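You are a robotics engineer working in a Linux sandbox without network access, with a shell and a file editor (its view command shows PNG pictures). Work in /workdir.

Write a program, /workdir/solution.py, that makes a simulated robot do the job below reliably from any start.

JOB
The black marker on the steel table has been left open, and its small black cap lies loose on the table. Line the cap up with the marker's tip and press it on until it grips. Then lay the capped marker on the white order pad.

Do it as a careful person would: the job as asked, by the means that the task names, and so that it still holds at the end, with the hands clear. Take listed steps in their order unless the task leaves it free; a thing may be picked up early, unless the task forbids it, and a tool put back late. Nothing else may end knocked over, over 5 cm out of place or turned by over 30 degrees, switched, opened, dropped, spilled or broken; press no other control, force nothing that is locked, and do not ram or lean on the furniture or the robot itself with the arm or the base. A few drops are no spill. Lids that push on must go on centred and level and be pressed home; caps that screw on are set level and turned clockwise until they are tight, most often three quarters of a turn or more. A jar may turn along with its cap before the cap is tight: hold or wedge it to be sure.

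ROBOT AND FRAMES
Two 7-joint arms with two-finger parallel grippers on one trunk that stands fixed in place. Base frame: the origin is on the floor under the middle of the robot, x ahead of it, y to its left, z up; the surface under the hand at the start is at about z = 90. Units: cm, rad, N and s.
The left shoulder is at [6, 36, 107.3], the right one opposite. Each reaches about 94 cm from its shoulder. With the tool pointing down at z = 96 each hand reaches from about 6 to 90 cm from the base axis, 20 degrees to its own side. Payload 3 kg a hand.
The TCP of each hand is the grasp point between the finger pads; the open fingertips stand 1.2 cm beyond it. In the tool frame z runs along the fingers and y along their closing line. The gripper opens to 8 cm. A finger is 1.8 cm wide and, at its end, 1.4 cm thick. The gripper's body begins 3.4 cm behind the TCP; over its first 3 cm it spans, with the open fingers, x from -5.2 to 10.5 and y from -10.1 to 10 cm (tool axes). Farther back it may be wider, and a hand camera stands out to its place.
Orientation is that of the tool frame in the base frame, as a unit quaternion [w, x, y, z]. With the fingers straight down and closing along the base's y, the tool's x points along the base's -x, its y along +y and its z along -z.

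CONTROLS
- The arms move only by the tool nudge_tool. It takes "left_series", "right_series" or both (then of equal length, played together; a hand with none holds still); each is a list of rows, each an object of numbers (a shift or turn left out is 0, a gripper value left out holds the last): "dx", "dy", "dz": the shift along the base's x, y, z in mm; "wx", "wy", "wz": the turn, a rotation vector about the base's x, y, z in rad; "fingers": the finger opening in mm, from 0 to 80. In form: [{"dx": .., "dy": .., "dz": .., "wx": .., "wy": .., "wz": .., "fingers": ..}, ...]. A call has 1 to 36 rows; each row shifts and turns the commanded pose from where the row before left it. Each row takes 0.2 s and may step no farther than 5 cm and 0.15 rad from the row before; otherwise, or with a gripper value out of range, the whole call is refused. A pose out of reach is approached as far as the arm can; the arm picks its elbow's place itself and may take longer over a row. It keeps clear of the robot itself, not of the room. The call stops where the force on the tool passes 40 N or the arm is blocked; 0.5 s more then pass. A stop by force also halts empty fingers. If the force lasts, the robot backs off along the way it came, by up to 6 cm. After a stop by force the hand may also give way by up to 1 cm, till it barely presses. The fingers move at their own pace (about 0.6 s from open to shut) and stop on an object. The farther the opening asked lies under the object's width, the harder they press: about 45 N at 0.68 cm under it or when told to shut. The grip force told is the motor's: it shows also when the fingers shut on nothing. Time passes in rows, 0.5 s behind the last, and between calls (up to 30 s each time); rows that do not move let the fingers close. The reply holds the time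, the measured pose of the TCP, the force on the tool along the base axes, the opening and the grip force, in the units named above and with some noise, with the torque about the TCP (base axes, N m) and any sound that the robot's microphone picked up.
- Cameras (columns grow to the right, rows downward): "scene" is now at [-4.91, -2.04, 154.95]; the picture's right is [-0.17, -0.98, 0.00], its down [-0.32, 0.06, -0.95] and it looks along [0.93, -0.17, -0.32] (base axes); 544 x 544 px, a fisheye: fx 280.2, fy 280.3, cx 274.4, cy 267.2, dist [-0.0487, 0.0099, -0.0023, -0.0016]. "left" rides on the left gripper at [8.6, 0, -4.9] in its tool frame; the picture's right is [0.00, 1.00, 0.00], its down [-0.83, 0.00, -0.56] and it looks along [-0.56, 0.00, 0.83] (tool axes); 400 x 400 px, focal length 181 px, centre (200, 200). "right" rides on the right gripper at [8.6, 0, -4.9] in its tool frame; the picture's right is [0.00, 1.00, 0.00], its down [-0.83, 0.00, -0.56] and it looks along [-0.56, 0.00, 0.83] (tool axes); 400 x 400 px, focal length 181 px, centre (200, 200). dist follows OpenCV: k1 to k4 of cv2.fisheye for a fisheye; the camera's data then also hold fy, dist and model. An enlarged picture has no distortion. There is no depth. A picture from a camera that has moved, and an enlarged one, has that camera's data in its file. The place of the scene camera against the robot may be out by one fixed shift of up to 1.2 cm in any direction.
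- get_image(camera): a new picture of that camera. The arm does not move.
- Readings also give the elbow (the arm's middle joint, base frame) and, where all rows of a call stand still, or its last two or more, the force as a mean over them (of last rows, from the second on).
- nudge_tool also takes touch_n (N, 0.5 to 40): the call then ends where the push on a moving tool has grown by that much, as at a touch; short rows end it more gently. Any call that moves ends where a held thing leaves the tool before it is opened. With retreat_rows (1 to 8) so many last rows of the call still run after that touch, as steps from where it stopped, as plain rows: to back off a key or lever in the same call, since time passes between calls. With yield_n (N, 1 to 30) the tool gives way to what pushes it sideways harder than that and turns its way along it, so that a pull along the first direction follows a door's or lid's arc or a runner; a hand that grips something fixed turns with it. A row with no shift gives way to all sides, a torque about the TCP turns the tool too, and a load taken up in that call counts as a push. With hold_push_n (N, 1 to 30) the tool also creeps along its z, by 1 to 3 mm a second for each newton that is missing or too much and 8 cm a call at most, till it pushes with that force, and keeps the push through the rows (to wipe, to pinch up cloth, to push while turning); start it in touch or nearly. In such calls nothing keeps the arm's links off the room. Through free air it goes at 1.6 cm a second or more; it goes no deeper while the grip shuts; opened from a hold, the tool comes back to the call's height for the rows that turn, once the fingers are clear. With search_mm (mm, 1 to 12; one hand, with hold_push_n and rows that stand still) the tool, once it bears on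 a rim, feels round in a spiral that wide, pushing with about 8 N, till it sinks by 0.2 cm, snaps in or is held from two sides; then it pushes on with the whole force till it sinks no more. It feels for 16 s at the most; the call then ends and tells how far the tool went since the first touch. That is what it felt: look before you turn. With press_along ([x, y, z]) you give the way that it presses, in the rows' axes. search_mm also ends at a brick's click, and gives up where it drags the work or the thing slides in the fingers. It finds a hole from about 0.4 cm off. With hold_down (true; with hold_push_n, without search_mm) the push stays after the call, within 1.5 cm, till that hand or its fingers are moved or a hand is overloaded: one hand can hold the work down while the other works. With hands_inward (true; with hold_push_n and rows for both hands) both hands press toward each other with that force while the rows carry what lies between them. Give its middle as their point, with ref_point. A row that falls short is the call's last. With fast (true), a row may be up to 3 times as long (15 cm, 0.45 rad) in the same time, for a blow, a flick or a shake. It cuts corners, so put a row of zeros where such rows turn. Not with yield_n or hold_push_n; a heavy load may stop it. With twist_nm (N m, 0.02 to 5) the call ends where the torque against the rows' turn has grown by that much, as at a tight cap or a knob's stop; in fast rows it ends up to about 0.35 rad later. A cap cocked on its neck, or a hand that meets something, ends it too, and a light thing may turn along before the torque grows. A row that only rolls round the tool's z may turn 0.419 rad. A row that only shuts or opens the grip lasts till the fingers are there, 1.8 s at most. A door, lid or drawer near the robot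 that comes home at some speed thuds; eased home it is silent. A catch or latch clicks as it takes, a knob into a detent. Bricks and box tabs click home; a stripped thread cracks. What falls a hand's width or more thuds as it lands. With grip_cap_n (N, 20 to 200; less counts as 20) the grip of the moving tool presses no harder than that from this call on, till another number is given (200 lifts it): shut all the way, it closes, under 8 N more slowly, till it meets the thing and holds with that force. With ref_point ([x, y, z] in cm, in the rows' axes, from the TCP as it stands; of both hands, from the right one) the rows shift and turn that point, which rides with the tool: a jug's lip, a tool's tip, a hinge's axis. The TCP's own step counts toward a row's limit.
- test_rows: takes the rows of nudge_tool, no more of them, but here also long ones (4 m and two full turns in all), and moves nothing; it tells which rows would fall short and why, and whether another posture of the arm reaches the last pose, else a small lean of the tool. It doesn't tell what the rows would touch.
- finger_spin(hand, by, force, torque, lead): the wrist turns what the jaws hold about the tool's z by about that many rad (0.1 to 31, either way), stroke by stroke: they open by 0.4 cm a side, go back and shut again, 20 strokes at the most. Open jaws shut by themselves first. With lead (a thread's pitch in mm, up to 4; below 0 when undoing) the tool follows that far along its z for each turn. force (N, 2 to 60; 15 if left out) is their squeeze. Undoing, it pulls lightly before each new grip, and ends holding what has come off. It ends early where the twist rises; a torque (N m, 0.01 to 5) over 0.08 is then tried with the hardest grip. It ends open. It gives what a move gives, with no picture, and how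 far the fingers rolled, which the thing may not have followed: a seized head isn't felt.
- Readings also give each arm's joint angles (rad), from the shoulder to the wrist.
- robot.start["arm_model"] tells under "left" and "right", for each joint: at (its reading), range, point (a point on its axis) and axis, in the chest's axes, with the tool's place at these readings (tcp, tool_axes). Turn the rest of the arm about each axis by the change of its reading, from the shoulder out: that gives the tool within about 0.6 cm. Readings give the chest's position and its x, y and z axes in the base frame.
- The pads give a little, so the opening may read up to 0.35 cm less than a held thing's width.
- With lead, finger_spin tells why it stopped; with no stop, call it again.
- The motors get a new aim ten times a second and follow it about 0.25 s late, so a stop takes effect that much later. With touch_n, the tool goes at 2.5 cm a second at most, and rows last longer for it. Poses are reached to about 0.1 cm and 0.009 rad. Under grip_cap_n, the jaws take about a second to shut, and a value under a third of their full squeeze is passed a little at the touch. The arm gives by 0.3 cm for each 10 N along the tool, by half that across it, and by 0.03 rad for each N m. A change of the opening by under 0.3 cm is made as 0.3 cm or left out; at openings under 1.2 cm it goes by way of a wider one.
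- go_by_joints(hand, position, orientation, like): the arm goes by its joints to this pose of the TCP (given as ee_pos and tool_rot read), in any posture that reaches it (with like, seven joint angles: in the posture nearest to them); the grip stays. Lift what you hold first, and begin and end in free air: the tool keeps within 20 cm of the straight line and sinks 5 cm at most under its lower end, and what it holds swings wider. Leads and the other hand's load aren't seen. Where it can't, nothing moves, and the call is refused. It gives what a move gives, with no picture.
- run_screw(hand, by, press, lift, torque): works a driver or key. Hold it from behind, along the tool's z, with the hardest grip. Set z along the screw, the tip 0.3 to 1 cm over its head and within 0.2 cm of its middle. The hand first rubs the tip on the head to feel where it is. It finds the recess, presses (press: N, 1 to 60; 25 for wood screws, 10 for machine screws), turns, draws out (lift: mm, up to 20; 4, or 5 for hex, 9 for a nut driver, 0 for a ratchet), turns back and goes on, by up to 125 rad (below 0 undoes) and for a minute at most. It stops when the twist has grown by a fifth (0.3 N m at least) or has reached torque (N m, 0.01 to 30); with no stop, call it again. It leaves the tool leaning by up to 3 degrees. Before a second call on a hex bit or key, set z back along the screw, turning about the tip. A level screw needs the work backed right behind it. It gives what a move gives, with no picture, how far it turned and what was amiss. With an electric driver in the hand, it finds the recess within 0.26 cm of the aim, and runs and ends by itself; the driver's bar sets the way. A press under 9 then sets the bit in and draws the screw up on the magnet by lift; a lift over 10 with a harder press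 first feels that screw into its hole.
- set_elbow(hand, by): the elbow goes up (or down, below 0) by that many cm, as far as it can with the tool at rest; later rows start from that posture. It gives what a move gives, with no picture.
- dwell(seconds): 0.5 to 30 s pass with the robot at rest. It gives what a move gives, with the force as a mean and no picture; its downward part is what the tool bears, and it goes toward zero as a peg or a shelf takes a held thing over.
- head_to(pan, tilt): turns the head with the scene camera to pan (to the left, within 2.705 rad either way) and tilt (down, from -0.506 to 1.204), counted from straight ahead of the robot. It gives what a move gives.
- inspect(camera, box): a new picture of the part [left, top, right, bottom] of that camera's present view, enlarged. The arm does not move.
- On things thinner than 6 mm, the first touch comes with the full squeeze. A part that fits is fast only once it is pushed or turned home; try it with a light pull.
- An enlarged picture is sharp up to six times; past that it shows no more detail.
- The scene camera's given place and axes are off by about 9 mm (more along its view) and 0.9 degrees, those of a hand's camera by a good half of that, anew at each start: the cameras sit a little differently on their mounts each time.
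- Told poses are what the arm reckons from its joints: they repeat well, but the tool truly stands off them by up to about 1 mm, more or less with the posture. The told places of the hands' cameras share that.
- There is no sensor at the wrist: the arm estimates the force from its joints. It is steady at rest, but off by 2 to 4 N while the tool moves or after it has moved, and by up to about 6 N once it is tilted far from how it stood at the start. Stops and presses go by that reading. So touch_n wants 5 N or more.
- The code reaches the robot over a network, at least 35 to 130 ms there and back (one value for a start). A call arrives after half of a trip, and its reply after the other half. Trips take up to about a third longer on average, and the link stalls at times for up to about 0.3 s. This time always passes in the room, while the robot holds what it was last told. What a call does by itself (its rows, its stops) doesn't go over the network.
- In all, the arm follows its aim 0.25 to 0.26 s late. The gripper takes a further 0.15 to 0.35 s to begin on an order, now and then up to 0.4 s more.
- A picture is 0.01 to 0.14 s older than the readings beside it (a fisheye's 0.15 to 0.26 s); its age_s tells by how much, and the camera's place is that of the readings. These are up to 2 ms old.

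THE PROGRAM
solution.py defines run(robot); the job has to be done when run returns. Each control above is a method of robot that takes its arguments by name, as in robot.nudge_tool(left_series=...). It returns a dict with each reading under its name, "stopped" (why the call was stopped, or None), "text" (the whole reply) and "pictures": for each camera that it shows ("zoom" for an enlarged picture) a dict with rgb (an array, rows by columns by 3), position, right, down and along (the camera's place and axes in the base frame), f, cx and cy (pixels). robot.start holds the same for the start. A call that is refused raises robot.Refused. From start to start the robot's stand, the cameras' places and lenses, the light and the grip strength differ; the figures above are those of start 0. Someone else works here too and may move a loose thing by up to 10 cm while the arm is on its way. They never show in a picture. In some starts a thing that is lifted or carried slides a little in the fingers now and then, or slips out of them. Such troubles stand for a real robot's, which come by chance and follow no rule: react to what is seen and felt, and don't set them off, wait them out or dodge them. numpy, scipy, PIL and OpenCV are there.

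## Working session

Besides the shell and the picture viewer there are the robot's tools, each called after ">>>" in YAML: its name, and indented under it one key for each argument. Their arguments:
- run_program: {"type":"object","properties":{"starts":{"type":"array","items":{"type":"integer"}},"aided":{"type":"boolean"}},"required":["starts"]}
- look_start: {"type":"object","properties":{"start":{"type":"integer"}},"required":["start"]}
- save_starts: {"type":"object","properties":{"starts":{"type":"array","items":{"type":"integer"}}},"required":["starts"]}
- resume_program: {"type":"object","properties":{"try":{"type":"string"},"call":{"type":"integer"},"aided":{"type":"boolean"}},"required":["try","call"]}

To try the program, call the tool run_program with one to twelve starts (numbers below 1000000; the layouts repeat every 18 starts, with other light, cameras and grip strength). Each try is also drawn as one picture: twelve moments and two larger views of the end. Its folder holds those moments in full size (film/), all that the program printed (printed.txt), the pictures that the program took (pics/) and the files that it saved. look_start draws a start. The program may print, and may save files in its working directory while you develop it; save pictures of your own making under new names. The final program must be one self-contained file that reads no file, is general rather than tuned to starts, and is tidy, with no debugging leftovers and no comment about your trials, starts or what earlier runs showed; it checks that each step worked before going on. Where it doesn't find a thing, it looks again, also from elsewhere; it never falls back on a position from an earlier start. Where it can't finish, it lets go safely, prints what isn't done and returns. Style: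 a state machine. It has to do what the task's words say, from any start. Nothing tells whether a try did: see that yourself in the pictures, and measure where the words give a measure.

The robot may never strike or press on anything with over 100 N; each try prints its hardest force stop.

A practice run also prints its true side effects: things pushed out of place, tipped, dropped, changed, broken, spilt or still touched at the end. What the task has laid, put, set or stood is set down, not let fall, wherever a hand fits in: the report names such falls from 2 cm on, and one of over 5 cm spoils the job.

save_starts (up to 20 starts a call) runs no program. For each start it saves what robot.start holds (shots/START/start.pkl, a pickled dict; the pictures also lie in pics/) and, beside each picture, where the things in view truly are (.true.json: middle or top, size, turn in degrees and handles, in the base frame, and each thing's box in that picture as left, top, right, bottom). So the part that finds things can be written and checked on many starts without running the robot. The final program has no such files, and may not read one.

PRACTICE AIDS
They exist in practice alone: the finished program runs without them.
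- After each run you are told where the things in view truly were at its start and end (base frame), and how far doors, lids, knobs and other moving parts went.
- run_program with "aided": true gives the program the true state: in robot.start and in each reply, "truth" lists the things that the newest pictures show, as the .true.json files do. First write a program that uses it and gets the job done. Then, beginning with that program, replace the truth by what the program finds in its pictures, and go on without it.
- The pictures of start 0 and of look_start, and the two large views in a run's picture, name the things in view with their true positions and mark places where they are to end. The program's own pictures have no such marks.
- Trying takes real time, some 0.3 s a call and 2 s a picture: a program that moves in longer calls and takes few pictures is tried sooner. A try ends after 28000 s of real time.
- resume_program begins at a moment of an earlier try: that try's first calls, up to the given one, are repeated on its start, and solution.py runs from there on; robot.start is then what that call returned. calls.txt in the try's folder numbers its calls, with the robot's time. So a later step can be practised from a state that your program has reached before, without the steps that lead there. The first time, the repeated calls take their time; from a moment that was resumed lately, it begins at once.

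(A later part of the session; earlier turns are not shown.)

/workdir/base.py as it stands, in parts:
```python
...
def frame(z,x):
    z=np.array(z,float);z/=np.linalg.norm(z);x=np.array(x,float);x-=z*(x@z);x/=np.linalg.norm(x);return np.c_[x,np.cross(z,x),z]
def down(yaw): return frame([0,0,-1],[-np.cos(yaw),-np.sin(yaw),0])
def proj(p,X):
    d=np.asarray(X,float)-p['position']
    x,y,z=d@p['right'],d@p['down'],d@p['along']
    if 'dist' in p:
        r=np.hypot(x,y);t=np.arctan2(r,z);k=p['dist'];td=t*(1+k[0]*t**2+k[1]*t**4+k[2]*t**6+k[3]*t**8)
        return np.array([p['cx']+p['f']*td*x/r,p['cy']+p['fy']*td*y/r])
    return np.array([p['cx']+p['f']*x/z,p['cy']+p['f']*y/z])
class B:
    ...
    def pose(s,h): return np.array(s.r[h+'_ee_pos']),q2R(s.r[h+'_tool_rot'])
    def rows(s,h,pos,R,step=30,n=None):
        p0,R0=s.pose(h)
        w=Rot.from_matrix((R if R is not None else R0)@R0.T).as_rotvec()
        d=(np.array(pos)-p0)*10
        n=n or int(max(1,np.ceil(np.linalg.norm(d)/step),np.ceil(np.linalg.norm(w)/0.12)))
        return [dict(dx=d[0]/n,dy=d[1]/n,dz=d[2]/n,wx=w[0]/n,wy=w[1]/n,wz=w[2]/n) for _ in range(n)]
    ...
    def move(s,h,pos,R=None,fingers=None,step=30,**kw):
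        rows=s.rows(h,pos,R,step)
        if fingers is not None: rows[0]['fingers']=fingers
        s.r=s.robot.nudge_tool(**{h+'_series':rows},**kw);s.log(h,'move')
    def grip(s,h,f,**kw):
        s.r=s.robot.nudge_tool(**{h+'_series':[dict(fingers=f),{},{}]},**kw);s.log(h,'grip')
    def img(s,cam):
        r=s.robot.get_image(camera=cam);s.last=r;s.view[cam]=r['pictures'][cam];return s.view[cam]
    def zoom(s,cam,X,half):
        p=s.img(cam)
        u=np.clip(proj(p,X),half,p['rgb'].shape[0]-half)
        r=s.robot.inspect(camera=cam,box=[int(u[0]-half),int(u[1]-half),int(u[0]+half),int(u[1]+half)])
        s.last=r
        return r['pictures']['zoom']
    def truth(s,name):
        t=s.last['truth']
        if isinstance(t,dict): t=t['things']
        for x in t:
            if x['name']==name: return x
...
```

```bash
cd /workdir; cat base.py > solution.py; cat >> solution.py <<'E'
def run(robot):
    b=B(robot);b.log=lambda *a:None
    a,e=np.radians(90),np.radians(25)
    d=np.array([np.cos(a)*np.cos(e),np.sin(a)*np.cos(e),np.sin(e)])
    up=np.array([0,0,1.])-d*d[2];up/=np.linalg.norm(up);side=np.cross(up,d);M=np.array([d,up,side])
    b.r=robot.dwell(seconds=0.5)
    p0,R0=b.pose('left');tip=p0-4.2*d;pr,Rr=b.pose('right')
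    def rel():
        b.img('left');m=b.truth('marker');c=b.truth('marker cap');v=np.array(c['centre'])-m['centre']
        return M@v,m['tilt'],m['yaw'],c['tilt'],c['yaw']
    def st(tag):
        L=M@(b.pose('left')[0]-tip);R=M@(b.pose('right')[0]-pr)
        print('  ',tag,'L-R',L-R,'R',R,'FR',M@b.r['right_contact_force'],'FL',M@b.r['left_contact_force'],b.r.get('heard'),(b.r['stopped'] or '')[:200])
    def step(v,n=2,**kw):
        b.r=robot.nudge_tool(left_series=[dict(dx=v[0]*10/n,dy=v[1]*10/n,dz=v[2]*10/n)]*n,**kw)
    o=-.15*up
    b.move('left',tip+o+2.5*d,R0,step=3);st('a')
    b.move('left',tip+o+0.9*d,R0,step=3);st('b')
    for k in range(18):
        step(-0.15*d);st('in')
        if (M@b.r['right_contact_force'])[0]<-28: break
    print(rel());b.zoom('scene',tip,42);b.zoom('left',tip,60)
    for k in range(18):
        step(0.25*d);st('out')
        if (M@b.r['right_contact_force'])[0]>30: break
    print(rel())
    for o in (0.1*up+0.2*side,-0.3*up-0.25*side):
        b.move('left',p0+o,R0);b.move('right',pr,Rr);b.move('left',tip+o+2*d,R0,step=3);st('pre')
        b.r=robot.nudge_tool(left_series=[{}]*10,hold_push_n=20,search_mm=5);st('search');print(b.r['t'],b.r['text'][:400])
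        print(rel())
        b.move('left',b.pose('left')[0]+3*d,R0,step=3);st('out')
    print('\n'*2000)
E
```

```text
(no output)
```

>>> resume_program:
  try: "runs/004_start0"
  call: 38
  aided: true

```text
start 0: the program ran to its end; ended at 131 s after 57 calls; force stops 0; side effects: marker/cap tipped; marker is still touched; marker/cap is still touched; picture: runs/007_start0/film.png
truly, at the start (base frame, cm): marker middle [69.3, -14.5, 90.7], turned -78.0 degrees; order pad middle [65.8, 6.8, 90.7], turned -66.0 degrees; box lid middle [62.9, 28.2, 96.1], turned to 98.4 degrees (shut 98.0, open 0.0); fried-chicken box middle [65.8, 29.4, 95.9], turned -67.0 degrees; bottle cap middle [75.9, -3.3, 108.5], turned -70.0 degrees; corner tab middle [59.8, -28.5, 92.5], turned to 0.0 degrees (shut 89.0, open 0.0); corner tab middle [60.0, -28.5, 92.5], turned to -0.0 degrees (shut 89.0, open 0.0); side wall panel middle [51.8, -32.8, 92.5], turned to -0.0 degrees (shut 80.0, open 0.0); side wall panel middle [51.6, -32.9, 92.5], turned to -0.0 degrees (shut 80.0, open 0.0); side wall panel middle [51.5, -33.4, 92.3], turned to 0.0 degrees (shut 80.0, open 0.0); fried-chicken box middle [81.7, 10.4, 97.9], turned -44.0 degrees; lid side flap middle [67.7, -24.8, 92.5], turned to -0.0 degrees (shut 101.0, open 0.0); frosted bottle middle [75.9, -3.3, 99.4], turned -70.0 degrees; marker cap middle [62.1, -11.0, 92.1], turned -90.0 degrees; corner tab middle [43.5, -36.7, 92.5], turned to 0.0 degrees (shut 89.0, open 0.0); corner tab middle [43.7, -37.1, 92.4], turned to 0.0 degrees (shut 89.0, open 0.0)
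truly, at the end (base frame, cm): marker middle [59.3, -15.7, 98.9], turned 6.0 degrees; order pad middle [65.8, 6.8, 90.7], turned -66.0 degrees; marker cap middle [59.3, -7.9, 102.4], turned 0.0 degrees; corner tab middle [60.0, -28.5, 92.5], turned to -0.0 degrees (shut 89.0, open 0.0); corner tab middle [59.8, -28.5, 92.5], turned to 0.0 degrees (shut 89.0, open 0.0); lid side flap middle [67.7, -24.8, 92.5], turned to -0.0 degrees (shut 101.0, open 0.0); lid side flap middle [67.6, -25.1, 92.3], turned to 0.0 degrees (shut 101.0, open 0.0); lid side flap middle [68.0, -25.4, 92.3], turned to -0.0 degrees (shut 101.0, open 0.0); lid side flap middle [68.3, -25.1, 92.4], turned to 0.0 degrees (shut 101.0, open 0.0); side wall panel middle [51.6, -32.9, 92.5], turned to -0.0 degrees (shut 80.0, open 0.0); frosted bottle middle [75.9, -3.3, 99.4], turned -70.0 degrees; bottle cap middle [75.9, -3.3, 108.5], turned -70.0 degrees; back wall panel middle [65.4, -39.8, 92.5], turned to -0.1 degrees (shut 83.0, open 0.0); box lid middle [74.1, -35.3, 92.5], turned to 0.0 degrees (shut 97.0, open 0.0); box lid middle [74.3, -35.4, 92.4], turned to 0.0 degrees (shut 97.0, open 0.0); stiff spare blank middle [63.4, -40.9, 91.9], turned -62.0 degrees
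truly, parts that move: box lid turns from 98 (shut) to 0 (open) degrees: 98.4 at the start, 98.4 to 98.4 on the way, 98.4 at the end; corner tab turns from 89 (shut) to 0 (open) degrees: 0 at the start, 0 to 0 on the way, 0 at the end; corner tab turns from 89 (shut) to 0 (open) degrees: -0 at the start, -0 to -0 on the way, -0 at the end; side wall panel turns from 80 (shut) to 0 (open) degrees: -0 at the start, -0 to -0 on the way, -0 at the end; side wall panel turns from 80 (shut) to 0 (open) degrees: -0 at the start, -0 to -0 on the way, -0 at the end; side wall panel turns from 80 (shut) to 0 (open) degrees: 0 at the start, 0 to 0 on the way, 0 at the end; lid side flap turns from 101 (shut) to 0 (open) degrees: -0 at the start, -0 to -0 on the way, -0 at the end; corner tab turns from 89 (shut) to 0 (open) degrees: 0 at the start, 0 to 0 on the way, 0 at the end
rot: [0.383, 0.598, -0.594, 0.377]
left_contact_force: [1.3, -2.1, -1.2]
left_mean force: [1.4, 5.51, 2.11]
left_torque: [-0.02, 0.41, -0.23]
left_finger_gap: 1.7
left_grip_force: 45.2
left_joint angles: [0.29, 0.414, 0.314, 1.881, 1.47, 0.782, 1.014]
left_elbow: [24.29, 27.89, 133.1]
right_ee_pos: [59.27, -18.35, 98.38]
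right_tool_rot: [0.151
(array([ 5.64, -0.2 ,  0.  ]), 65, 6.0, 65, 0.0)
   out L-R [ 2.91 -0.06 -0.11] R [-0.78  0.03 -0.11] FR [ 0.19 -0.53  0.8 ] FL [-3.    0.19 -0.7 ] pop
```

```bash
cd /workdir; grep -v '^$' runs/007_start0/printed.txt | grep -v '^left_\|^right_' | cut -c1-330
```

```text
   a L-R [ 2.48 -0.14  0.07] R [0. 0. 0.] FR [-0.58 -0.06  0.3 ] FL [-1.69 -0.54 -2.1 ] None 
   b L-R [ 0.86 -0.13  0.  ] R [ 0.01 -0.    0.  ] FR [-0.97 -0.43 -0.1 ] FL [-1.37 -0.8  -1.9 ] None 
   in L-R [ 0.79 -0.1  -0.02] R [0. 0. 0.] FR [-1.06 -0.39  0.4 ] FL [-1.27 -0.84 -1.6 ] None 
   in L-R [ 0.58 -0.11  0.02] R [ 0.02 -0.01  0.  ] FR [-0.88 -0.47  0.1 ] FL [-1.41 -0.89 -1.1 ] None 
   in L-R [ 0.46 -0.1  -0.01] R [-0.    0.01  0.01] FR [-0.98 -0.21  0.5 ] FL [-0.86 -1.37 -1.1 ] None 
   in L-R [ 0.3  -0.1   0.02] R [ 0.01 -0.    0.  ] FR [-0.97 -0.43  0.4 ] FL [-0.76 -0.2  -0.5 ] None 
   in L-R [ 0.16 -0.08 -0.03] R [0.01 0.02 0.  ] FR [-1.03  0.15  0.3 ] FL [-0.82 -1.27 -0.6 ] None 
   in L-R [ 0.09 -0.1  -0.03] R [-0.05  0.01 -0.01] FR [-2.37 -0.11 -0.1 ] FL [ 0.53 -1.24 -1.1 ] None 
   in L-R [ 0.08 -0.1  -0.02] R [-0.1   0.02 -0.04] FR [-4.19 -0.47 -0.1 ] FL [ 2.73 -1.49 -0.6 ] None 
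   in L-R [ 0.06 -0.08 -0.04] R [-0.16  0.04 -0.05] FR [-5.73  0.25 -0.7 ] FL [ 4.26 -1.99  0.3 ] None 
   in L-R [ 0.06 -0.08 -0.06] R [-0.22  0.03 -0.07] FR [-6.37  0.54 -1.2 ] FL [ 4.34 -1.58  0.3 ] None 
   in L-R [ 0.06 -0.1  -0.09] R [-0.28  0.04 -0.05] FR [-7.88  0.37 -0.5 ] FL [ 5.72 -1.23 -0.4 ] None 
   in L-R [ 0.02 -0.08 -0.1 ] R [-0.35  0.04 -0.05] FR [-9.32  0.6  -0.7 ] FL [ 7.24 -1.28 -0.3 ] None 
   in L-R [-0.02 -0.12 -0.08] R [-0.39  0.06 -0.07] FR [-10.4    0.88  -1.1 ] FL [ 8.37 -1.7   0.7 ] snap 
   in L-R [-0.03 -0.15 -0.06] R [-0.48  0.09 -0.11] FR [-11.75   1.07  -1.6 ] FL [ 9.76 -2.01  1.1 ] None 
   in L-R [-0.06 -0.12 -0.05] R [-0.51  0.05 -0.12] FR [-12.66   0.06  -1.9 ] FL [11.26 -1.17  1.5 ] None 
   in L-R [-0.05 -0.16 -0.1 ] R [-0.61  0.06 -0.15] FR [-14.45   0.01  -2.7 ] FL [13.18 -1.07  1.7 ] None 
   in L-R [-0.05 -0.17 -0.08] R [-0.71  0.07 -0.16] FR [-16.52   0.31  -2.6 ] FL [14.98 -1.47  1.6 ] None 
   in L-R [-0.04 -0.15 -0.1 ] R [-0.78  0.05 -0.16] FR [-18.42  -0.46  -2.7 ] FL [17.12 -1.14  2.2 ] None 
   in L-R [-0.05 -0.19 -0.12] R [-0.88  0.08 -0.18] FR [-20.17  -0.42  -3.1 ] FL [18.97 -1.67  2.8 ] None 
(array([ 5.55, -0.16,  0.  ]), 65, 6.0, 65, 0.0)
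   out L-R [-0.05 -0.17 -0.12] R [-0.77  0.07 -0.14] FR [-17.53  -0.43  -3.4 ] FL [16.32 -1.43  2.9 ] None 
   out L-R [-0.02 -0.16 -0.12] R [-0.66  0.08 -0.08] FR [-15.25  -0.28  -2.7 ] FL [13.61 -1.82  2.1 ] None 
   out L-R [-0.02 -0.15 -0.13] R [-0.51  0.06 -0.07] FR [-12.44   0.06  -2.7 ] FL [11.32 -1.75  1.8 ] None 
   out L-R [-0.06 -0.12 -0.12] R [-0.39  0.08 -0.05] FR [-10.36   0.97  -2.3 ] FL [ 8.74 -2.09  1.2 ] None 
   out L-R [-0.08 -0.13 -0.09] R [-0.26  0.08 -0.03] FR [-7.71  0.73 -1.2 ] FL [ 5.87 -1.85  0.1 ] None 
   out L-R [-0.05 -0.1  -0.1 ] R [-0.16  0.06 -0.02] FR [-5.69  0.34 -0.6 ] FL [ 3.2  -0.94 -0.1 ] None 
   out L-R [-0.06 -0.12 -0.08] R [-0.02  0.02  0.01] FR [-2.73  0.06 -0.  ] FL [ 0.02 -0.89 -0.5 ] None 
   out L-R [-0.01 -0.09 -0.07] R [0.04 0.04 0.03] FR [0.07 0.63 0.4 ] FL [-2.51 -1.37 -0.1 ] None 
   out L-R [-0.05 -0.13 -0.03] R [0.16 0.   0.05] FR [3.11 0.76 0.4 ] FL [-6.14 -1.33 -1.  ] None 
   out L-R [-0.05 -0.09 -0.03] R [0.3  0.03 0.06] FR [5.29 1.17 1.8 ] FL [-8.24 -1.34 -1.7 ] None 
   out L-R [ 0.81 -0.03 -0.03] R [0.   0.01 0.01] FR [-0.04 -0.31  0.6 ] FL [-2.05 -0.15  0.2 ] pop 
   out L-R [ 1.04 -0.04 -0.07] R [0.03 0.02 0.  ] FR [ 0.42 -0.53  0.3 ] FL [-2.52  0.51 -0.1 ] None 
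   out L-R [ 1.26 -0.05 -0.07] R [0.03 0.01 0.01] FR [-0.02 -0.98  0.7 ] FL [-2.12  0.66 -0.6 ] None 
   out L-R [ 1.46 -0.07 -0.09] R [0.03 0.01 0.01] FR [ 0.02 -0.67  0.5 ] FL [-2.12  0.66 -0.6 ] None 
   out L-R [ 1.73 -0.05  0.01] R [0.02 0.   0.01] FR [ 0.07 -1.03  0.5 ] FL [-1.72  0.8  -1.  ] None 
   out L-R [ 1.97 -0.09  0.  ] R [0.03 0.01 0.02] FR [ 0.07 -0.8   0.7 ] FL [-1.22  0.46 -1.3 ] None 
   out L-R [ 2.23 -0.08 -0.01] R [0.04 0.01 0.01] FR [ 0.07 -1.03  0.5 ] FL [-1.26  0.14 -1.4 ] None 
   out L-R [ 2.51 -0.03 -0.04] R [0.03 0.01 0.02] FR [ 0.02 -0.89  0.7 ] FL [-1.73 -0.41 -1.1 ] None 
(array([ 8.23, -0.09,  0.1 ]), 65, 7.0, 65, 0.0)
   pre L-R [1.99 0.09 0.16] R [0.03 0.01 0.01] FR [-0.33 -1.17  0.3 ] FL [-1.43  0.01 -0.6 ] None 
   search L-R [1.61 0.3  0.22] R [-0.31  0.03  0.08] FR [-7.5   1.18  4.  ] FL [ 6.1  -2.07 -4.  ] None 
103.4 t: 103.4
(array([7.29, 0.24, 0.3 ]), 65, 7.0, 64, 1.0)
   out L-R [3.78 0.56 0.58] R [ 0.01 -0.04  0.03] FR [ 0.56 -0.7   1.2 ] FL [-2.46 -1.5  -1.6 ] None 
   pre L-R [ 2.   -0.32 -0.27] R [-0.02 -0.05  0.02] FR [ 0.15 -0.62  0.6 ] FL [-0.4  -1.58  0.2 ] None 
   search L-R [-0.09 -0.09 -0.09] R [-0.82  0.03 -0.12] FR [-1.11 -0.48  0.8 ] FL [-2.41 -0.2  -1.3 ] snap stopped in row 10 (left hand): it sank and bears again, or is held from two sides; the commanded pose is now the measured one
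128.4 t: 128.4
(array([ 5.64, -0.2 ,  0.  ]), 65, 6.0, 65, 0.0)
   out L-R [ 2.91 -0.06 -0.11] R [-0.78  0.03 -0.11] FR [ 0.19 -0.53  0.8 ] FL [-3.    0.19 -0.7 ] pop 
```

```bash
cd /workdir; cat base.py > solution.py; cat >> solution.py <<'E'
import pickle
def run(robot):
    try: job(robot)
    except Exception as e:
        import traceback;print('EXC',traceback.format_exc()[-300:])
    pickle.dump(DATA,open('data.pkl','wb'))
    print('\n'*2000)
DATA=[]
def job(robot):
    b=B(robot);T={}
    log0=b.log
    def log(h,tag):
        if b.r['stopped'] or b.r.get('heard') or tag=='grip': log0(h,tag)
    b.log=log
    def keep(tag,cam,r):
        p=list(r['pictures'].values())[0]
        tr={t['name']:t for t in r['truth'] if 'size' in t}
        for n in ('marker','marker cap','order pad','frosted bottle'):
            if n in tr:
                t=tr[n];T[n]=t
        DATA.append(dict(tag=tag,cam=cam,pic=p,truth=tr,r={k:v for k,v in b.r.items() if k not in('pictures','truth','text','arm_model')}))
        s=''
        for n,h in (('marker','right'),('marker cap','left'),('order pad',None)):
            if n in tr:
                t=tr[n];s+=f" | {n[-3:]} {t['centre']} {t['yaw']} {t['tilt']}"
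                if h and b.r[h+'_grip_force']>10:
                    P,R=b.pose(h);s+=f" in {R.T@(t['centre']-P)}"
        print(b.r['t'],tag,s)
        return p
    def full(tag,cam): b.view[cam]=keep(tag,cam,robot.get_image(camera=cam))
    def box(tag,cam,bx): return keep(tag,cam,robot.inspect(camera=cam,box=[int(v) for v in bx]))
    def zoom(tag,cam,X,half):
        if cam=='scene': p=b.view['scene']
        else:
            P,R=b.pose(cam);p=dict(position=P+R@[8.6,0,-4.9],right=R[:,1],down=R@[-.827,0,-.562],along=R@[-.562,0,.827],f=181,cx=200,cy=200)
        u=np.clip(proj(p,X),half,(544 if cam=='scene' else 400)-half)
        return box(tag,cam,[u[0]-half,u[1]-half,u[0]+half,u[1]+half])
    def both(pl,pr,Rl=None,Rr=None):
        n=max(len(b.rows('left',pl,Rl)),len(b.rows('right',pr,Rr)))
        b.r=robot.nudge_tool(left_series=b.rows('left',pl,Rl,n=n),right_series=b.rows('right',pr,Rr,n=n))
    b.r=robot.head_to(pan=0,tilt=0.7)
    pl,pr=b.pose('left')[0],b.pose('right')[0]
    both([pl[0],pl[1],120],[pr[0],pr[1],120])
    both([50,13,122],[50,-17,122],down(0),down(0))
    full('scene0','scene');zoom('sceneZ','scene',[68,0,92],80)
    for h in ('left','right'):
        full('surveyF',h);box('survey',h,[80,60,320,300] )
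        box('fingerL',h,[20,230,160,370]);box('fingerR',h,[240,230,380,370])
    m=np.array(T['marker']['centre'])
    both([m[0]-13,m[1]+4,110],[48,-38,120])
    zoom('capfar','left',m+[-7,3.5,0],80)
    b.move('left',[m[0]-10,m[1]+3.5,103],fingers=40)
    full('capF','left')
    for k in range(3):
        cap=np.array(T['marker cap']['centre'])
        b.move('left',[cap[0]-1,cap[1],99],fingers=40)
        zoom('capnear','left',cap,80)
        if np.linalg.norm(cap-T['marker cap']['centre'])<0.3: break
    b.move('left',[cap[0],cap[1],93.3],step=15,touch_n=8)
    zoom('capin','left',cap,70)
    if np.linalg.norm(cap-T['marker cap']['centre'])>0.3:
        print('CAP MOVED');cap=np.array(T['marker cap']['centre'])
        b.move('left',b.pose('left')[0]+[0,0,6]);b.move('left',[cap[0],cap[1],99]);b.move('left',[cap[0],cap[1],93.3],step=15,touch_n=8)
    b.grip('left',0)
    b.move('left',[cap[0],cap[1],99])
    zoom('capheld','left',b.pose('left')[0]-[0,0,1],55)
    b.move('left',[m[0]-11,m[1]+25,104])
    def mk():
        m=T['marker'];yaw=np.radians(m['yaw']+90);d=np.array([np.cos(yaw),np.sin(yaw),0]);return np.array(m['centre']),yaw,d
    m,yaw,d=mk()
    b.move('right',m-10*d+[0,0,22],down(yaw),fingers=40)
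    zoom('markfar','right',m,80)
    for k in range(3):
        m,yaw,d=mk();g=m-2.5*d
        b.move('right',[g[0],g[1],99],down(yaw))
        zoom('marknear','right',m-1.5*d,110)
        if np.linalg.norm(m-mk()[0])>0.3: continue
        b.move('right',[g[0],g[1],91.4],down(yaw),step=15,touch_n=8)
        full('markin','right')
        if np.linalg.norm(m-mk()[0])<0.3: break
        b.move('right',[g[0],g[1],99])
    b.grip('right',0)
    b.move('right',[g[0],g[1],98])
    full('markheld','right')
    a,e=np.radians(90),np.radians(25)
    d=np.array([np.cos(a)*np.cos(e),np.sin(a)*np.cos(e),np.sin(e)])
    up=np.array([0,0,1.])-d*d[2];up/=np.linalg.norm(up);side=np.cross(up,d);M=np.array([d,up,side])
    bot=np.array(T['order pad']['centre'])*0+T.get('frosted bottle',{'centre':[75.9,0,0]})['centre']
    tip=np.array([bot[0]-16,bot[1]-6,102.])
    b.move('right',[tip[0],g[1]-2,99])
    b.move('right',tip-9.15*d+0.65*up,frame(-up,-d))
    b.move('left',tip+12*d+[0,0,2],frame(-d,side))
    b.move('left',tip+4.5*d);b.move('left',tip+4.5*d)
    zoom('preL','left',tip-0.5*d,66);zoom('preR','right',tip-1*d,45);zoom('preS','scene',tip-2*d,45)
    full('preLF','left');full('preRF','right')
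    if min(b.r['left_finger_gap'],b.r['right_finger_gap'])<1: print('LOST');return
    v=M@(np.array(T['marker cap']['centre'])-T['marker']['centre']);print('rel',v)
    p=b.pose('left')[0]-v[1]*up-v[2]*side
    F0=np.array(b.r['right_contact_force'])@d
    b.move('left',p-(v[0]-7.8)*d,step=4)
    zoom('midL','left',tip-0.5*d,66);zoom('midR','right',tip-1*d,45);zoom('midS','scene',tip-2*d,45)
    ok=False
    for o in [(0,0)]+[(.13*np.cos(t),.13*np.sin(t)) for t in np.arange(6)*np.pi/3]+[(.25*np.cos(t),.25*np.sin(t)) for t in np.arange(12)*np.pi/6]:
        q=p+o[0]*up+o[1]*side
        b.move('left',q-(v[0]-7.7)*d,step=4);b.move('left',q-(v[0]-6.8)*d,step=3)
        F=np.array(b.r['right_contact_force'])@d-F0;print('poke',np.array(o),round(F,1))
        if F>-2.5: ok=True;break
        b.move('left',q-(v[0]-7.7)*d,step=4)
    if not ok: return
    b.move('left',q-(v[0]-3.9)*d,step=3);log0('right','pressed')
    b.move('left',q-(v[0]-5.4)*d,step=3);log0('right','eased')
    b.grip('left',45)
    b.move('left',b.pose('left')[0]+5*d)
    zoom('doneS','scene',tip-2*d,45);zoom('doneL','left',tip-0.5*d,66)
    b.move('left',[45,25,112]);b.move('left',[45,32,120],down(0))
    pad=np.array(T['order pad']['centre'])
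    b.move('right',[tip[0]-2,tip[1]-4,101],down(0))
    b.move('right',[pad[0]-9,pad[1],102]);full('padF','right');pad=np.array(T['order pad']['centre'])
    b.move('right',[pad[0]-3.5,pad[1],97]);full('padF2','right');pad=np.array(T['order pad']['centre'])
    b.move('right',[pad[0]-3.5,pad[1],96]);b.move('right',[pad[0]-3.5,pad[1],92.5],step=5,touch_n=5)
    b.grip('right',35);b.move('right',b.pose('right')[0]+[0,0,4]);b.move('right',b.pose('right')[0]+[-6,0,14])
    zoom('end','right',pad,80)
E
```

```text
(no output)
```

>>> run_program:
  starts: [1,2,3,4]
  aided: true

```text
start 1: the program ran to its end; ended at 68 s after 69 calls; force stops 0; side effects: none; picture: runs/008_start1/film.png
truly, at the start (base frame, cm): marker middle [74.3, -9.5, 90.7], turned -78.0 degrees; order pad middle [70.8, 11.8, 90.7], turned -66.0 degrees; box lid middle [67.9, 33.2, 96.1], turned to 98.4 degrees (shut 98.0, open 0.0); fried-chicken box middle [70.8, 34.4, 95.9], turned -67.0 degrees; corner tab middle [64.8, -23.5, 92.5], turned to 0.0 degrees (shut 89.0, open 0.0); corner tab middle [65.0, -23.5, 92.5], turned to -0.0 degrees (shut 89.0, open 0.0); side wall panel middle [56.8, -27.8, 92.5], turned to -0.0 degrees (shut 80.0, open 0.0); side wall panel middle [56.6, -27.9, 92.5], turned to -0.0 degrees (shut 80.0, open 0.0); side wall panel middle [56.5, -28.4, 92.3], turned to 0.0 degrees (shut 80.0, open 0.0); back wall panel middle [70.4, -34.8, 92.5], turned to -0.1 degrees (shut 83.0, open 0.0); lid side flap middle [72.7, -19.8, 92.5], turned to -0.0 degrees (shut 101.0, open 0.0); lid side flap middle [72.6, -20.1, 92.3], turned to 0.0 degrees (shut 101.0, open 0.0); stiff spare blank middle [68.6, -36.1, 92.2], turned -62.0 degrees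; stiff spare blank middle [68.6, -35.8, 92.0], turned -61.0 degrees; stiff spare blank middle [68.4, -35.9, 91.9], turned -62.0 degrees; blue-backed box blank middle [62.3, -39.0, 92.5], turned -63.0 degrees
truly, at the end (base frame, cm): marker middle [69.8, 11.8, 91.5], turned -90.0 degrees; order pad middle [70.8, 11.8, 90.7], turned -66.0 degrees; bottle cap middle [82.6, 2.8, 108.5], turned -71.0 degrees; lid side flap middle [73.5, 25.8, 96.5], turned to 99.4 degrees (shut 104.0, open 0.0); marker cap middle [75.4, 11.7, 91.6], turned -167.0 degrees; frosted bottle middle [82.6, 2.8, 99.4], turned -71.0 degrees; box lid middle [67.9, 33.2, 96.1], turned to 98.4 degrees (shut 98.0, open 0.0); fried-chicken box middle [86.7, 15.4, 97.9], turned -44.0 degrees; fried-chicken box middle [70.8, 34.4, 95.9], turned -67.0 degrees; fried-chicken box middle [90.9, 17.3, 99.4], turned -21.0 degrees; crumpled wrapper middle [87.7, 8.5, 91.1], turned -84.0 degrees; fried-chicken box middle [92.5, 21.5, 99.9], turned -3.0 degrees; lid side flap middle [83.8, 31.5, 90.8], turned to 1.3 degrees (shut 104.0, open 0.0); fried-chicken box middle [91.5, 27.9, 99.5], turned 7.0 degrees; lid side flap middle [85.5, 30.2, 91.3], turned to -0.2 degrees (shut 104.0, open 0.0); lid side flap middle [72.7, -19.8, 92.5], turned to -0.0 degrees (shut 101.0, open 0.0)
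truly, parts that move: box lid turns from 98 (shut) to 0 (open) degrees: 98.4 at the start, 98.4 to 98.4 on the way, 98.4 at the end; corner tab turns from 89 (shut) to 0 (open) degrees: 0 at the start, 0 to 0 on the way, 0 at the end; corner tab turns from 89 (shut) to 0 (open) degrees: -0 at the start, -0 to -0 on the way, -0 at the end; side wall panel turns from 80 (shut) to 0 (open) degrees: -0 at the start, -0 to -0 on the way, -0 at the end; side wall panel turns from 80 (shut) to 0 (open) degrees: -0 at the start, -0 to -0 on the way, -0 at the end; side wall panel turns from 80 (shut) to 0 (open) degrees: 0 at the start, 0 to 0 on the way, 0 at the end; back wall panel turns from 83 (shut) to 0 (open) degrees: -0.1 at the start, -0.1 to -0.1 on the way, -0.1 at the end; lid side flap turns from 101 (shut) to 0 (open) degrees: -0 at the start, -0 to -0 on the way, -0 at the end
pad [70.8, 11.8, 90.7] -66.0 0
59.9 padF  | ker [64.3, 11.7, 101.3] -90.0 90 in [-2.49 -0.02  0.63] | cap [70.0, 11.7, 101.3] -29.0 90 | pad [70.8, 11.8, 90.7] -66.0 0
61.2 padF2  | ker [69.8, 11.8, 96.4] -90.0 90 in [-2.52  0.02  0.68] | cap [75.4, 11.7, 96.3] -28.0 90 | pad [70.8, 11.8, 90.7] -66.0 0
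grip 65.6 right [67.3, 11.79, 92.48] F [-0.1, 0.1, 1.2] gap 3.54 0.1 stop: None {}
68.3 end  | ker [69.8, 11.8, 91.5] -90.0 89 | cap [75.4, 11.7, 91.6] -167.0 89 | pad [70.8, 11.8, 90.7] -66.0 0

start 2: the program ran to its end; ended at 104 s after 105 calls; force stops 0; side effects: marker/cap tipped; marker is still touched; marker/cap is still touched; picture: runs/008_start2/film.png
truly, at the start (base frame, cm): marker middle [69.3, -9.5, 90.7], turned -78.0 degrees; order pad middle [65.8, 11.8, 90.7], turned -66.0 degrees; side wall panel middle [51.8, -27.8, 92.5], turned to -0.0 degrees (shut 80.0, open 0.0); side wall panel middle [51.6, -27.9, 92.5], turned to -0.0 degrees (shut 80.0, open 0.0); corner tab middle [59.8, -23.5, 92.5], turned to 0.0 degrees (shut 89.0, open 0.0); corner tab middle [60.0, -23.5, 92.5], turned to -0.0 degrees (shut 89.0, open 0.0); side wall panel middle [51.5, -28.4, 92.3], turned to 0.0 degrees (shut 80.0, open 0.0); corner tab middle [43.5, -31.7, 92.5], turned to 0.0 degrees (shut 89.0, open 0.0); corner tab middle [43.7, -32.1, 92.4], turned to 0.0 degrees (shut 89.0, open 0.0); corner tab middle [43.3, -32.0, 92.5], turned to 0.0 degrees (shut 89.0, open 0.0); lid side flap middle [67.7, -19.8, 92.5], turned to -0.0 degrees (shut 101.0, open 0.0); corner tab middle [43.2, -32.5, 92.3], turned to 0.0 degrees (shut 89.0, open 0.0); lid side flap middle [67.6, -20.1, 92.3], turned to 0.0 degrees (shut 101.0, open 0.0); marker cap middle [62.1, -6.0, 92.1], turned -90.0 degrees; box lid middle [62.9, 33.2, 96.1], turned to 98.4 degrees (shut 98.0, open 0.0); blue-backed box blank middle [57.3, -39.0, 92.5], turned -63.0 degrees
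truly, at the end (base frame, cm): marker middle [59.9, -10.3, 99.3], turned 22.0 degrees; order pad middle [65.8, 11.8, 90.7], turned -66.0 degrees; marker cap middle [59.9, -3.7, 102.6], turned -90.0 degrees; lid side flap middle [67.7, -19.8, 92.5], turned to -0.0 degrees (shut 101.0, open 0.0); corner tab middle [60.0, -23.5, 92.5], turned to -0.0 degrees (shut 89.0, open 0.0); lid side flap middle [67.6, -20.1, 92.3], turned to 0.0 degrees (shut 101.0, open 0.0); corner tab middle [59.8, -23.5, 92.5], turned to 0.0 degrees (shut 89.0, open 0.0); lid side flap middle [68.0, -20.4, 92.3], turned to -0.0 degrees (shut 101.0, open 0.0); frosted bottle middle [75.9, 1.7, 99.4], turned -70.0 degrees; bottle cap middle [75.9, 1.7, 108.5], turned -70.0 degrees; side wall panel middle [51.8, -27.8, 92.5], turned to -0.0 degrees (shut 80.0, open 0.0); side wall panel middle [51.6, -27.9, 92.5], turned to -0.0 degrees (shut 80.0, open 0.0); box lid middle [74.1, -30.3, 92.5], turned to 0.0 degrees (shut 97.0, open 0.0); back wall panel middle [65.4, -34.8, 92.5], turned to -0.1 degrees (shut 83.0, open 0.0); stiff spare blank middle [63.4, -35.9, 91.9], turned -62.0 degrees; stiff spare blank middle [63.6, -35.8, 92.0], turned -61.0 degrees
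truly, parts that move: side wall panel turns from 80 (shut) to 0 (open) degrees: -0 at the start, -0 to -0 on the way, -0 at the end; side wall panel turns from 80 (shut) to 0 (open) degrees: -0 at the start, -0 to -0 on the way, -0 at the end; corner tab turns from 89 (shut) to 0 (open) degrees: 0 at the start, 0 to 0 on the way, 0 at the end; corner tab turns from 89 (shut) to 0 (open) degrees: -0 at the start, -0 to -0 on the way, -0 at the end; side wall panel turns from 80 (shut) to 0 (open) degrees: 0 at the start, 0 to 0 on the way, 0 at the end; corner tab turns from 89 (shut) to 0 (open) degrees: 0 at the start, 0 to 0 on the way, 0 at the end; corner tab turns from 89 (shut) to 0 (open) degrees: 0 at the start, 0 to 0 on the way, 0 at the end; corner tab turns from 89 (shut) to 0 (open) degrees: 0 at the start, 0 to 0 on the way, 0 at the end
0.0 65 in [ 0.01 -0.03  1.2 ] | pad [65.8, 11.8, 90.7] -66.0 0
poke [0 0] -5.0
poke [0.13 0.  ] -5.1
poke [0.07 0.11] -4.6
poke [-0.06  0.11] -7.2
poke [-0.13  0.  ] -5.0
poke [-0.07 -0.11] -5.1
poke [ 0.07 -0.11] -5.3
poke [0.25 0.  ] -5.5
poke [0.22 0.12] -5.6
poke [0.13 0.22] -5.9
poke [0.   0.25] -4.7
poke [-0.12  0.22] -6.2
poke [-0.22  0.12] -5.7
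poke [-0.25  0.  ] -6.6
poke [-0.22 -0.12] -6.0
poke [-0.13 -0.22] -5.7
poke [-0.   -0.25] -5.1
poke [ 0.13 -0.22] -4.6
poke [ 0.22 -0.13] -6.8

start 3: the program ran to its end; ended at 73 s after 72 calls; force stops 0; side effects: none; picture: runs/008_start3/film.png
truly, at the start (base frame, cm): marker middle [69.3, -14.5, 90.7], turned -78.0 degrees; order pad middle [65.8, 6.8, 90.7], turned -66.0 degrees; back wall panel middle [65.4, -39.8, 92.5], turned to -0.1 degrees (shut 83.0, open 0.0); stiff spare blank middle [63.6, -41.1, 92.2], turned -62.0 degrees; stiff spare blank middle [63.6, -40.8, 92.0], turned -61.0 degrees; stiff spare blank middle [63.4, -40.9, 91.9], turned -62.0 degrees; corner tab middle [59.9, -29.0, 92.3], turned to -0.0 degrees (shut 89.0, open 0.0); corner tab middle [59.8, -28.5, 92.5], turned to 0.0 degrees (shut 89.0, open 0.0); blue-backed box blank middle [57.3, -44.0, 92.5], turned -63.0 degrees; corner tab middle [60.3, -28.8, 92.4], turned to -0.0 degrees (shut 89.0, open 0.0); corner tab middle [59.6, -28.9, 92.3], turned to 0.0 degrees (shut 89.0, open 0.0); corner tab middle [60.0, -28.5, 92.5], turned to -0.0 degrees (shut 89.0, open 0.0); side wall panel middle [52.1, -33.1, 92.4], turned to -0.0 degrees (shut 80.0, open 0.0); side wall panel middle [51.8, -32.8, 92.5], turned to -0.0 degrees (shut 80.0, open 0.0); side wall panel middle [51.6, -32.9, 92.5], turned to -0.0 degrees (shut 80.0, open 0.0); side wall panel middle [51.7, -33.2, 92.3], turned to -0.0 degrees (shut 80.0, open 0.0)
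truly, at the end (base frame, cm): marker middle [64.5, 6.9, 91.5], turned -87.0 degrees; order pad middle [65.8, 6.8, 90.7], turned -66.0 degrees; bottle cap middle [75.9, -3.3, 108.5], turned -70.0 degrees; lid side flap middle [68.5, 20.8, 96.5], turned to 99.4 degrees (shut 104.0, open 0.0); marker cap middle [70.2, 6.7, 91.6], turned 157.0 degrees; frosted bottle middle [75.9, -3.3, 99.4], turned -70.0 degrees; box lid middle [62.9, 28.2, 96.1], turned to 98.4 degrees (shut 98.0, open 0.0); fried-chicken box middle [81.7, 10.4, 97.9], turned -44.0 degrees; fried-chicken box middle [65.8, 29.4, 95.9], turned -67.0 degrees; fried-chicken box middle [85.9, 12.3, 99.4], turned -21.0 degrees; crumpled wrapper middle [82.5, 3.3, 91.1], turned -80.0 degrees; fried-chicken box middle [87.5, 16.5, 99.9], turned -3.0 degrees; lid side flap middle [78.8, 26.5, 90.8], turned to 1.3 degrees (shut 104.0, open 0.0); fried-chicken box middle [86.5, 22.9, 99.5], turned 7.0 degrees; lid side flap middle [80.5, 25.2, 91.3], turned to -0.2 degrees (shut 104.0, open 0.0); crumpled wrapper middle [87.4, -0.7, 90.7], turned -80.0 degrees
truly, parts that move: back wall panel turns from 83 (shut) to 0 (open) degrees: -0.1 at the start, -0.1 to -0.1 on the way, -0.1 at the end; corner tab turns from 89 (shut) to 0 (open) degrees: -0 at the start, -0 to -0 on the way, -0 at the end; corner tab turns from 89 (shut) to 0 (open) degrees: 0 at the start, 0 to 0 on the way, 0 at the end; corner tab turns from 89 (shut) to 0 (open) degrees: -0 at the start, -0 to -0 on the way, -0 at the end; corner tab turns from 89 (shut) to 0 (open) degrees: 0 at the start, 0 to 0 on the way, 0 at the end; corner tab turns from 89 (shut) to 0 (open) degrees: -0 at the start, -0 to -0 on the way, -0 at the end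; side wall panel turns from 80 (shut) to 0 (open) degrees: -0 at the start, -0 to -0 on the way, -0 at the end; side wall panel turns from 80 (shut) to 0 (open) degrees: -0 at the start, -0 to -0 on the way, -0 at the end
-89.0 65 | pad [65.8, 6.8, 90.7] -66.0 0
64.0 padF  | ker [59.1, 6.9, 101.3] -103.0 93 in [-2.25  0.05  0.65] | cap [64.7, 6.7, 100.9] 4.0 93 | pad [65.8, 6.8, 90.7] -66.0 0
65.3 padF2  | ker [64.6, 6.8, 96.2] -103.0 93 in [-2.32  0.04  0.75] | cap [70.2, 6.6, 95.9] 4.0 93 | pad [65.8, 6.8, 90.7] -66.0 0
grip 70.0 right [62.32, 6.83, 92.49] F [-2.5, -0.8, -0.7] gap 3.45 0.2 stop: None {}
72.8 end  | ker [64.5, 6.9, 91.5] -87.0 89 | cap [70.2, 6.7, 91.6] 157.0 89 | pad [65.8, 6.8, 90.7] -66.0 0

start 4: the program ran to its end; ended at 107 s after 105 calls; force stops 0; side effects: marker/cap tipped; marker is still touched; marker/cap is still touched; picture: runs/008_start4/film.png
truly, at the start (base frame, cm): marker middle [74.3, -9.5, 90.7], turned -78.0 degrees; order pad middle [70.8, 11.8, 90.7], turned -66.0 degrees; corner tab middle [64.8, -23.5, 92.5], turned to 0.0 degrees (shut 89.0, open 0.0); corner tab middle [65.0, -23.5, 92.5], turned to -0.0 degrees (shut 89.0, open 0.0); lid side flap middle [72.7, -19.8, 92.5], turned to -0.0 degrees (shut 101.0, open 0.0); lid side flap middle [72.6, -20.1, 92.3], turned to 0.0 degrees (shut 101.0, open 0.0); lid side flap middle [73.0, -20.4, 92.3], turned to -0.0 degrees (shut 101.0, open 0.0); side wall panel middle [56.8, -27.8, 92.5], turned to -0.0 degrees (shut 80.0, open 0.0); side wall panel middle [56.6, -27.9, 92.5], turned to -0.0 degrees (shut 80.0, open 0.0); side wall panel middle [57.1, -28.1, 92.4], turned to -0.0 degrees (shut 80.0, open 0.0); side wall panel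 middle [56.5, -28.4, 92.3], turned to 0.0 degrees (shut 80.0, open 0.0); marker cap middle [67.1, -6.0, 92.1], turned -90.0 degrees; box lid middle [67.9, 33.2, 96.1], turned to 98.4 degrees (shut 98.0, open 0.0); back wall panel middle [70.4, -34.8, 92.5], turned to -0.1 degrees (shut 83.0, open 0.0); stiff spare blank middle [68.6, -35.8, 92.0], turned -61.0 degrees; stiff spare blank middle [68.4, -35.9, 91.9], turned -62.0 degrees
truly, at the end (base frame, cm): marker middle [64.9, -10.3, 99.3], turned 60.0 degrees; order pad middle [70.8, 11.8, 90.7], turned -66.0 degrees; marker cap middle [65.0, -3.6, 102.6], turned -44.0 degrees; lid side flap middle [72.7, -19.8, 92.5], turned to -0.0 degrees (shut 101.0, open 0.0); corner tab middle [65.0, -23.5, 92.5], turned to -0.0 degrees (shut 89.0, open 0.0); corner tab middle [64.8, -23.5, 92.5], turned to 0.0 degrees (shut 89.0, open 0.0); lid side flap middle [72.6, -20.1, 92.3], turned to 0.0 degrees (shut 101.0, open 0.0); lid side flap middle [73.0, -20.4, 92.3], turned to -0.0 degrees (shut 101.0, open 0.0); frosted bottle middle [80.9, 1.7, 99.4], turned -70.0 degrees; bottle cap middle [80.9, 1.7, 108.5], turned -70.0 degrees; side wall panel middle [56.8, -27.8, 92.5], turned to -0.0 degrees (shut 80.0, open 0.0); side wall panel middle [56.6, -27.9, 92.5], turned to -0.0 degrees (shut 80.0, open 0.0); box lid middle [79.1, -30.3, 92.5], turned to 0.0 degrees (shut 97.0, open 0.0); back wall panel middle [70.4, -34.8, 92.5], turned to -0.1 degrees (shut 83.0, open 0.0); stiff spare blank middle [68.4, -35.9, 91.9], turned -62.0 degrees; stiff spare blank middle [68.6, -35.8, 92.0], turned -61.0 degrees
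truly, parts that move: corner tab turns from 89 (shut) to 0 (open) degrees: 0 at the start, 0 to 0 on the way, 0 at the end; corner tab turns from 89 (shut) to 0 (open) degrees: -0 at the start, -0 to -0 on the way, -0 at the end; lid side flap turns from 101 (shut) to 0 (open) degrees: -0 at the start, -0 to -0 on the way, -0 at the end; lid side flap turns from 101 (shut) to 0 (open) degrees: 0 at the start, 0 to 0 on the way, 0 at the end; lid side flap turns from 101 (shut) to 0 (open) degrees: -0 at the start, -0 to -0 on the way, -0 at the end; side wall panel turns from 80 (shut) to 0 (open) degrees: -0 at the start, -0 to -0 on the way, -0 at the end; side wall panel turns from 80 (shut) to 0 (open) degrees: -0 at the start, -0 to -0 on the way, -0 at the end; side wall panel turns from 80 (shut) to 0 (open) degrees: -0 at the start, -0 to -0 on the way, -0 at the end
 -43.0 65 in [0.13 0.04 1.19] | pad [70.8, 11.8, 90.7] -66.0 0
poke [0 0] -4.8
poke [0.13 0.  ] -5.4
poke [0.07 0.11] -5.2
poke [-0.06  0.11] -5.5
poke [-0.13  0.  ] -5.9
poke [-0.07 -0.11] -4.9
poke [ 0.07 -0.11] -5.3
poke [0.25 0.  ] -5.6
poke [0.22 0.12] -4.9
poke [0.13 0.22] -4.8
poke [0.   0.25] -4.3
poke [-0.12  0.22] -3.8
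poke [-0.22  0.12] -3.8
poke [-0.25  0.  ] -4.8
poke [-0.22 -0.12] -4.5
poke [-0.13 -0.22] -4.9
poke [-0.   -0.25] -4.0
poke [ 0.13 -0.22] -4.6
poke [ 0.22 -0.13] -5.7
```

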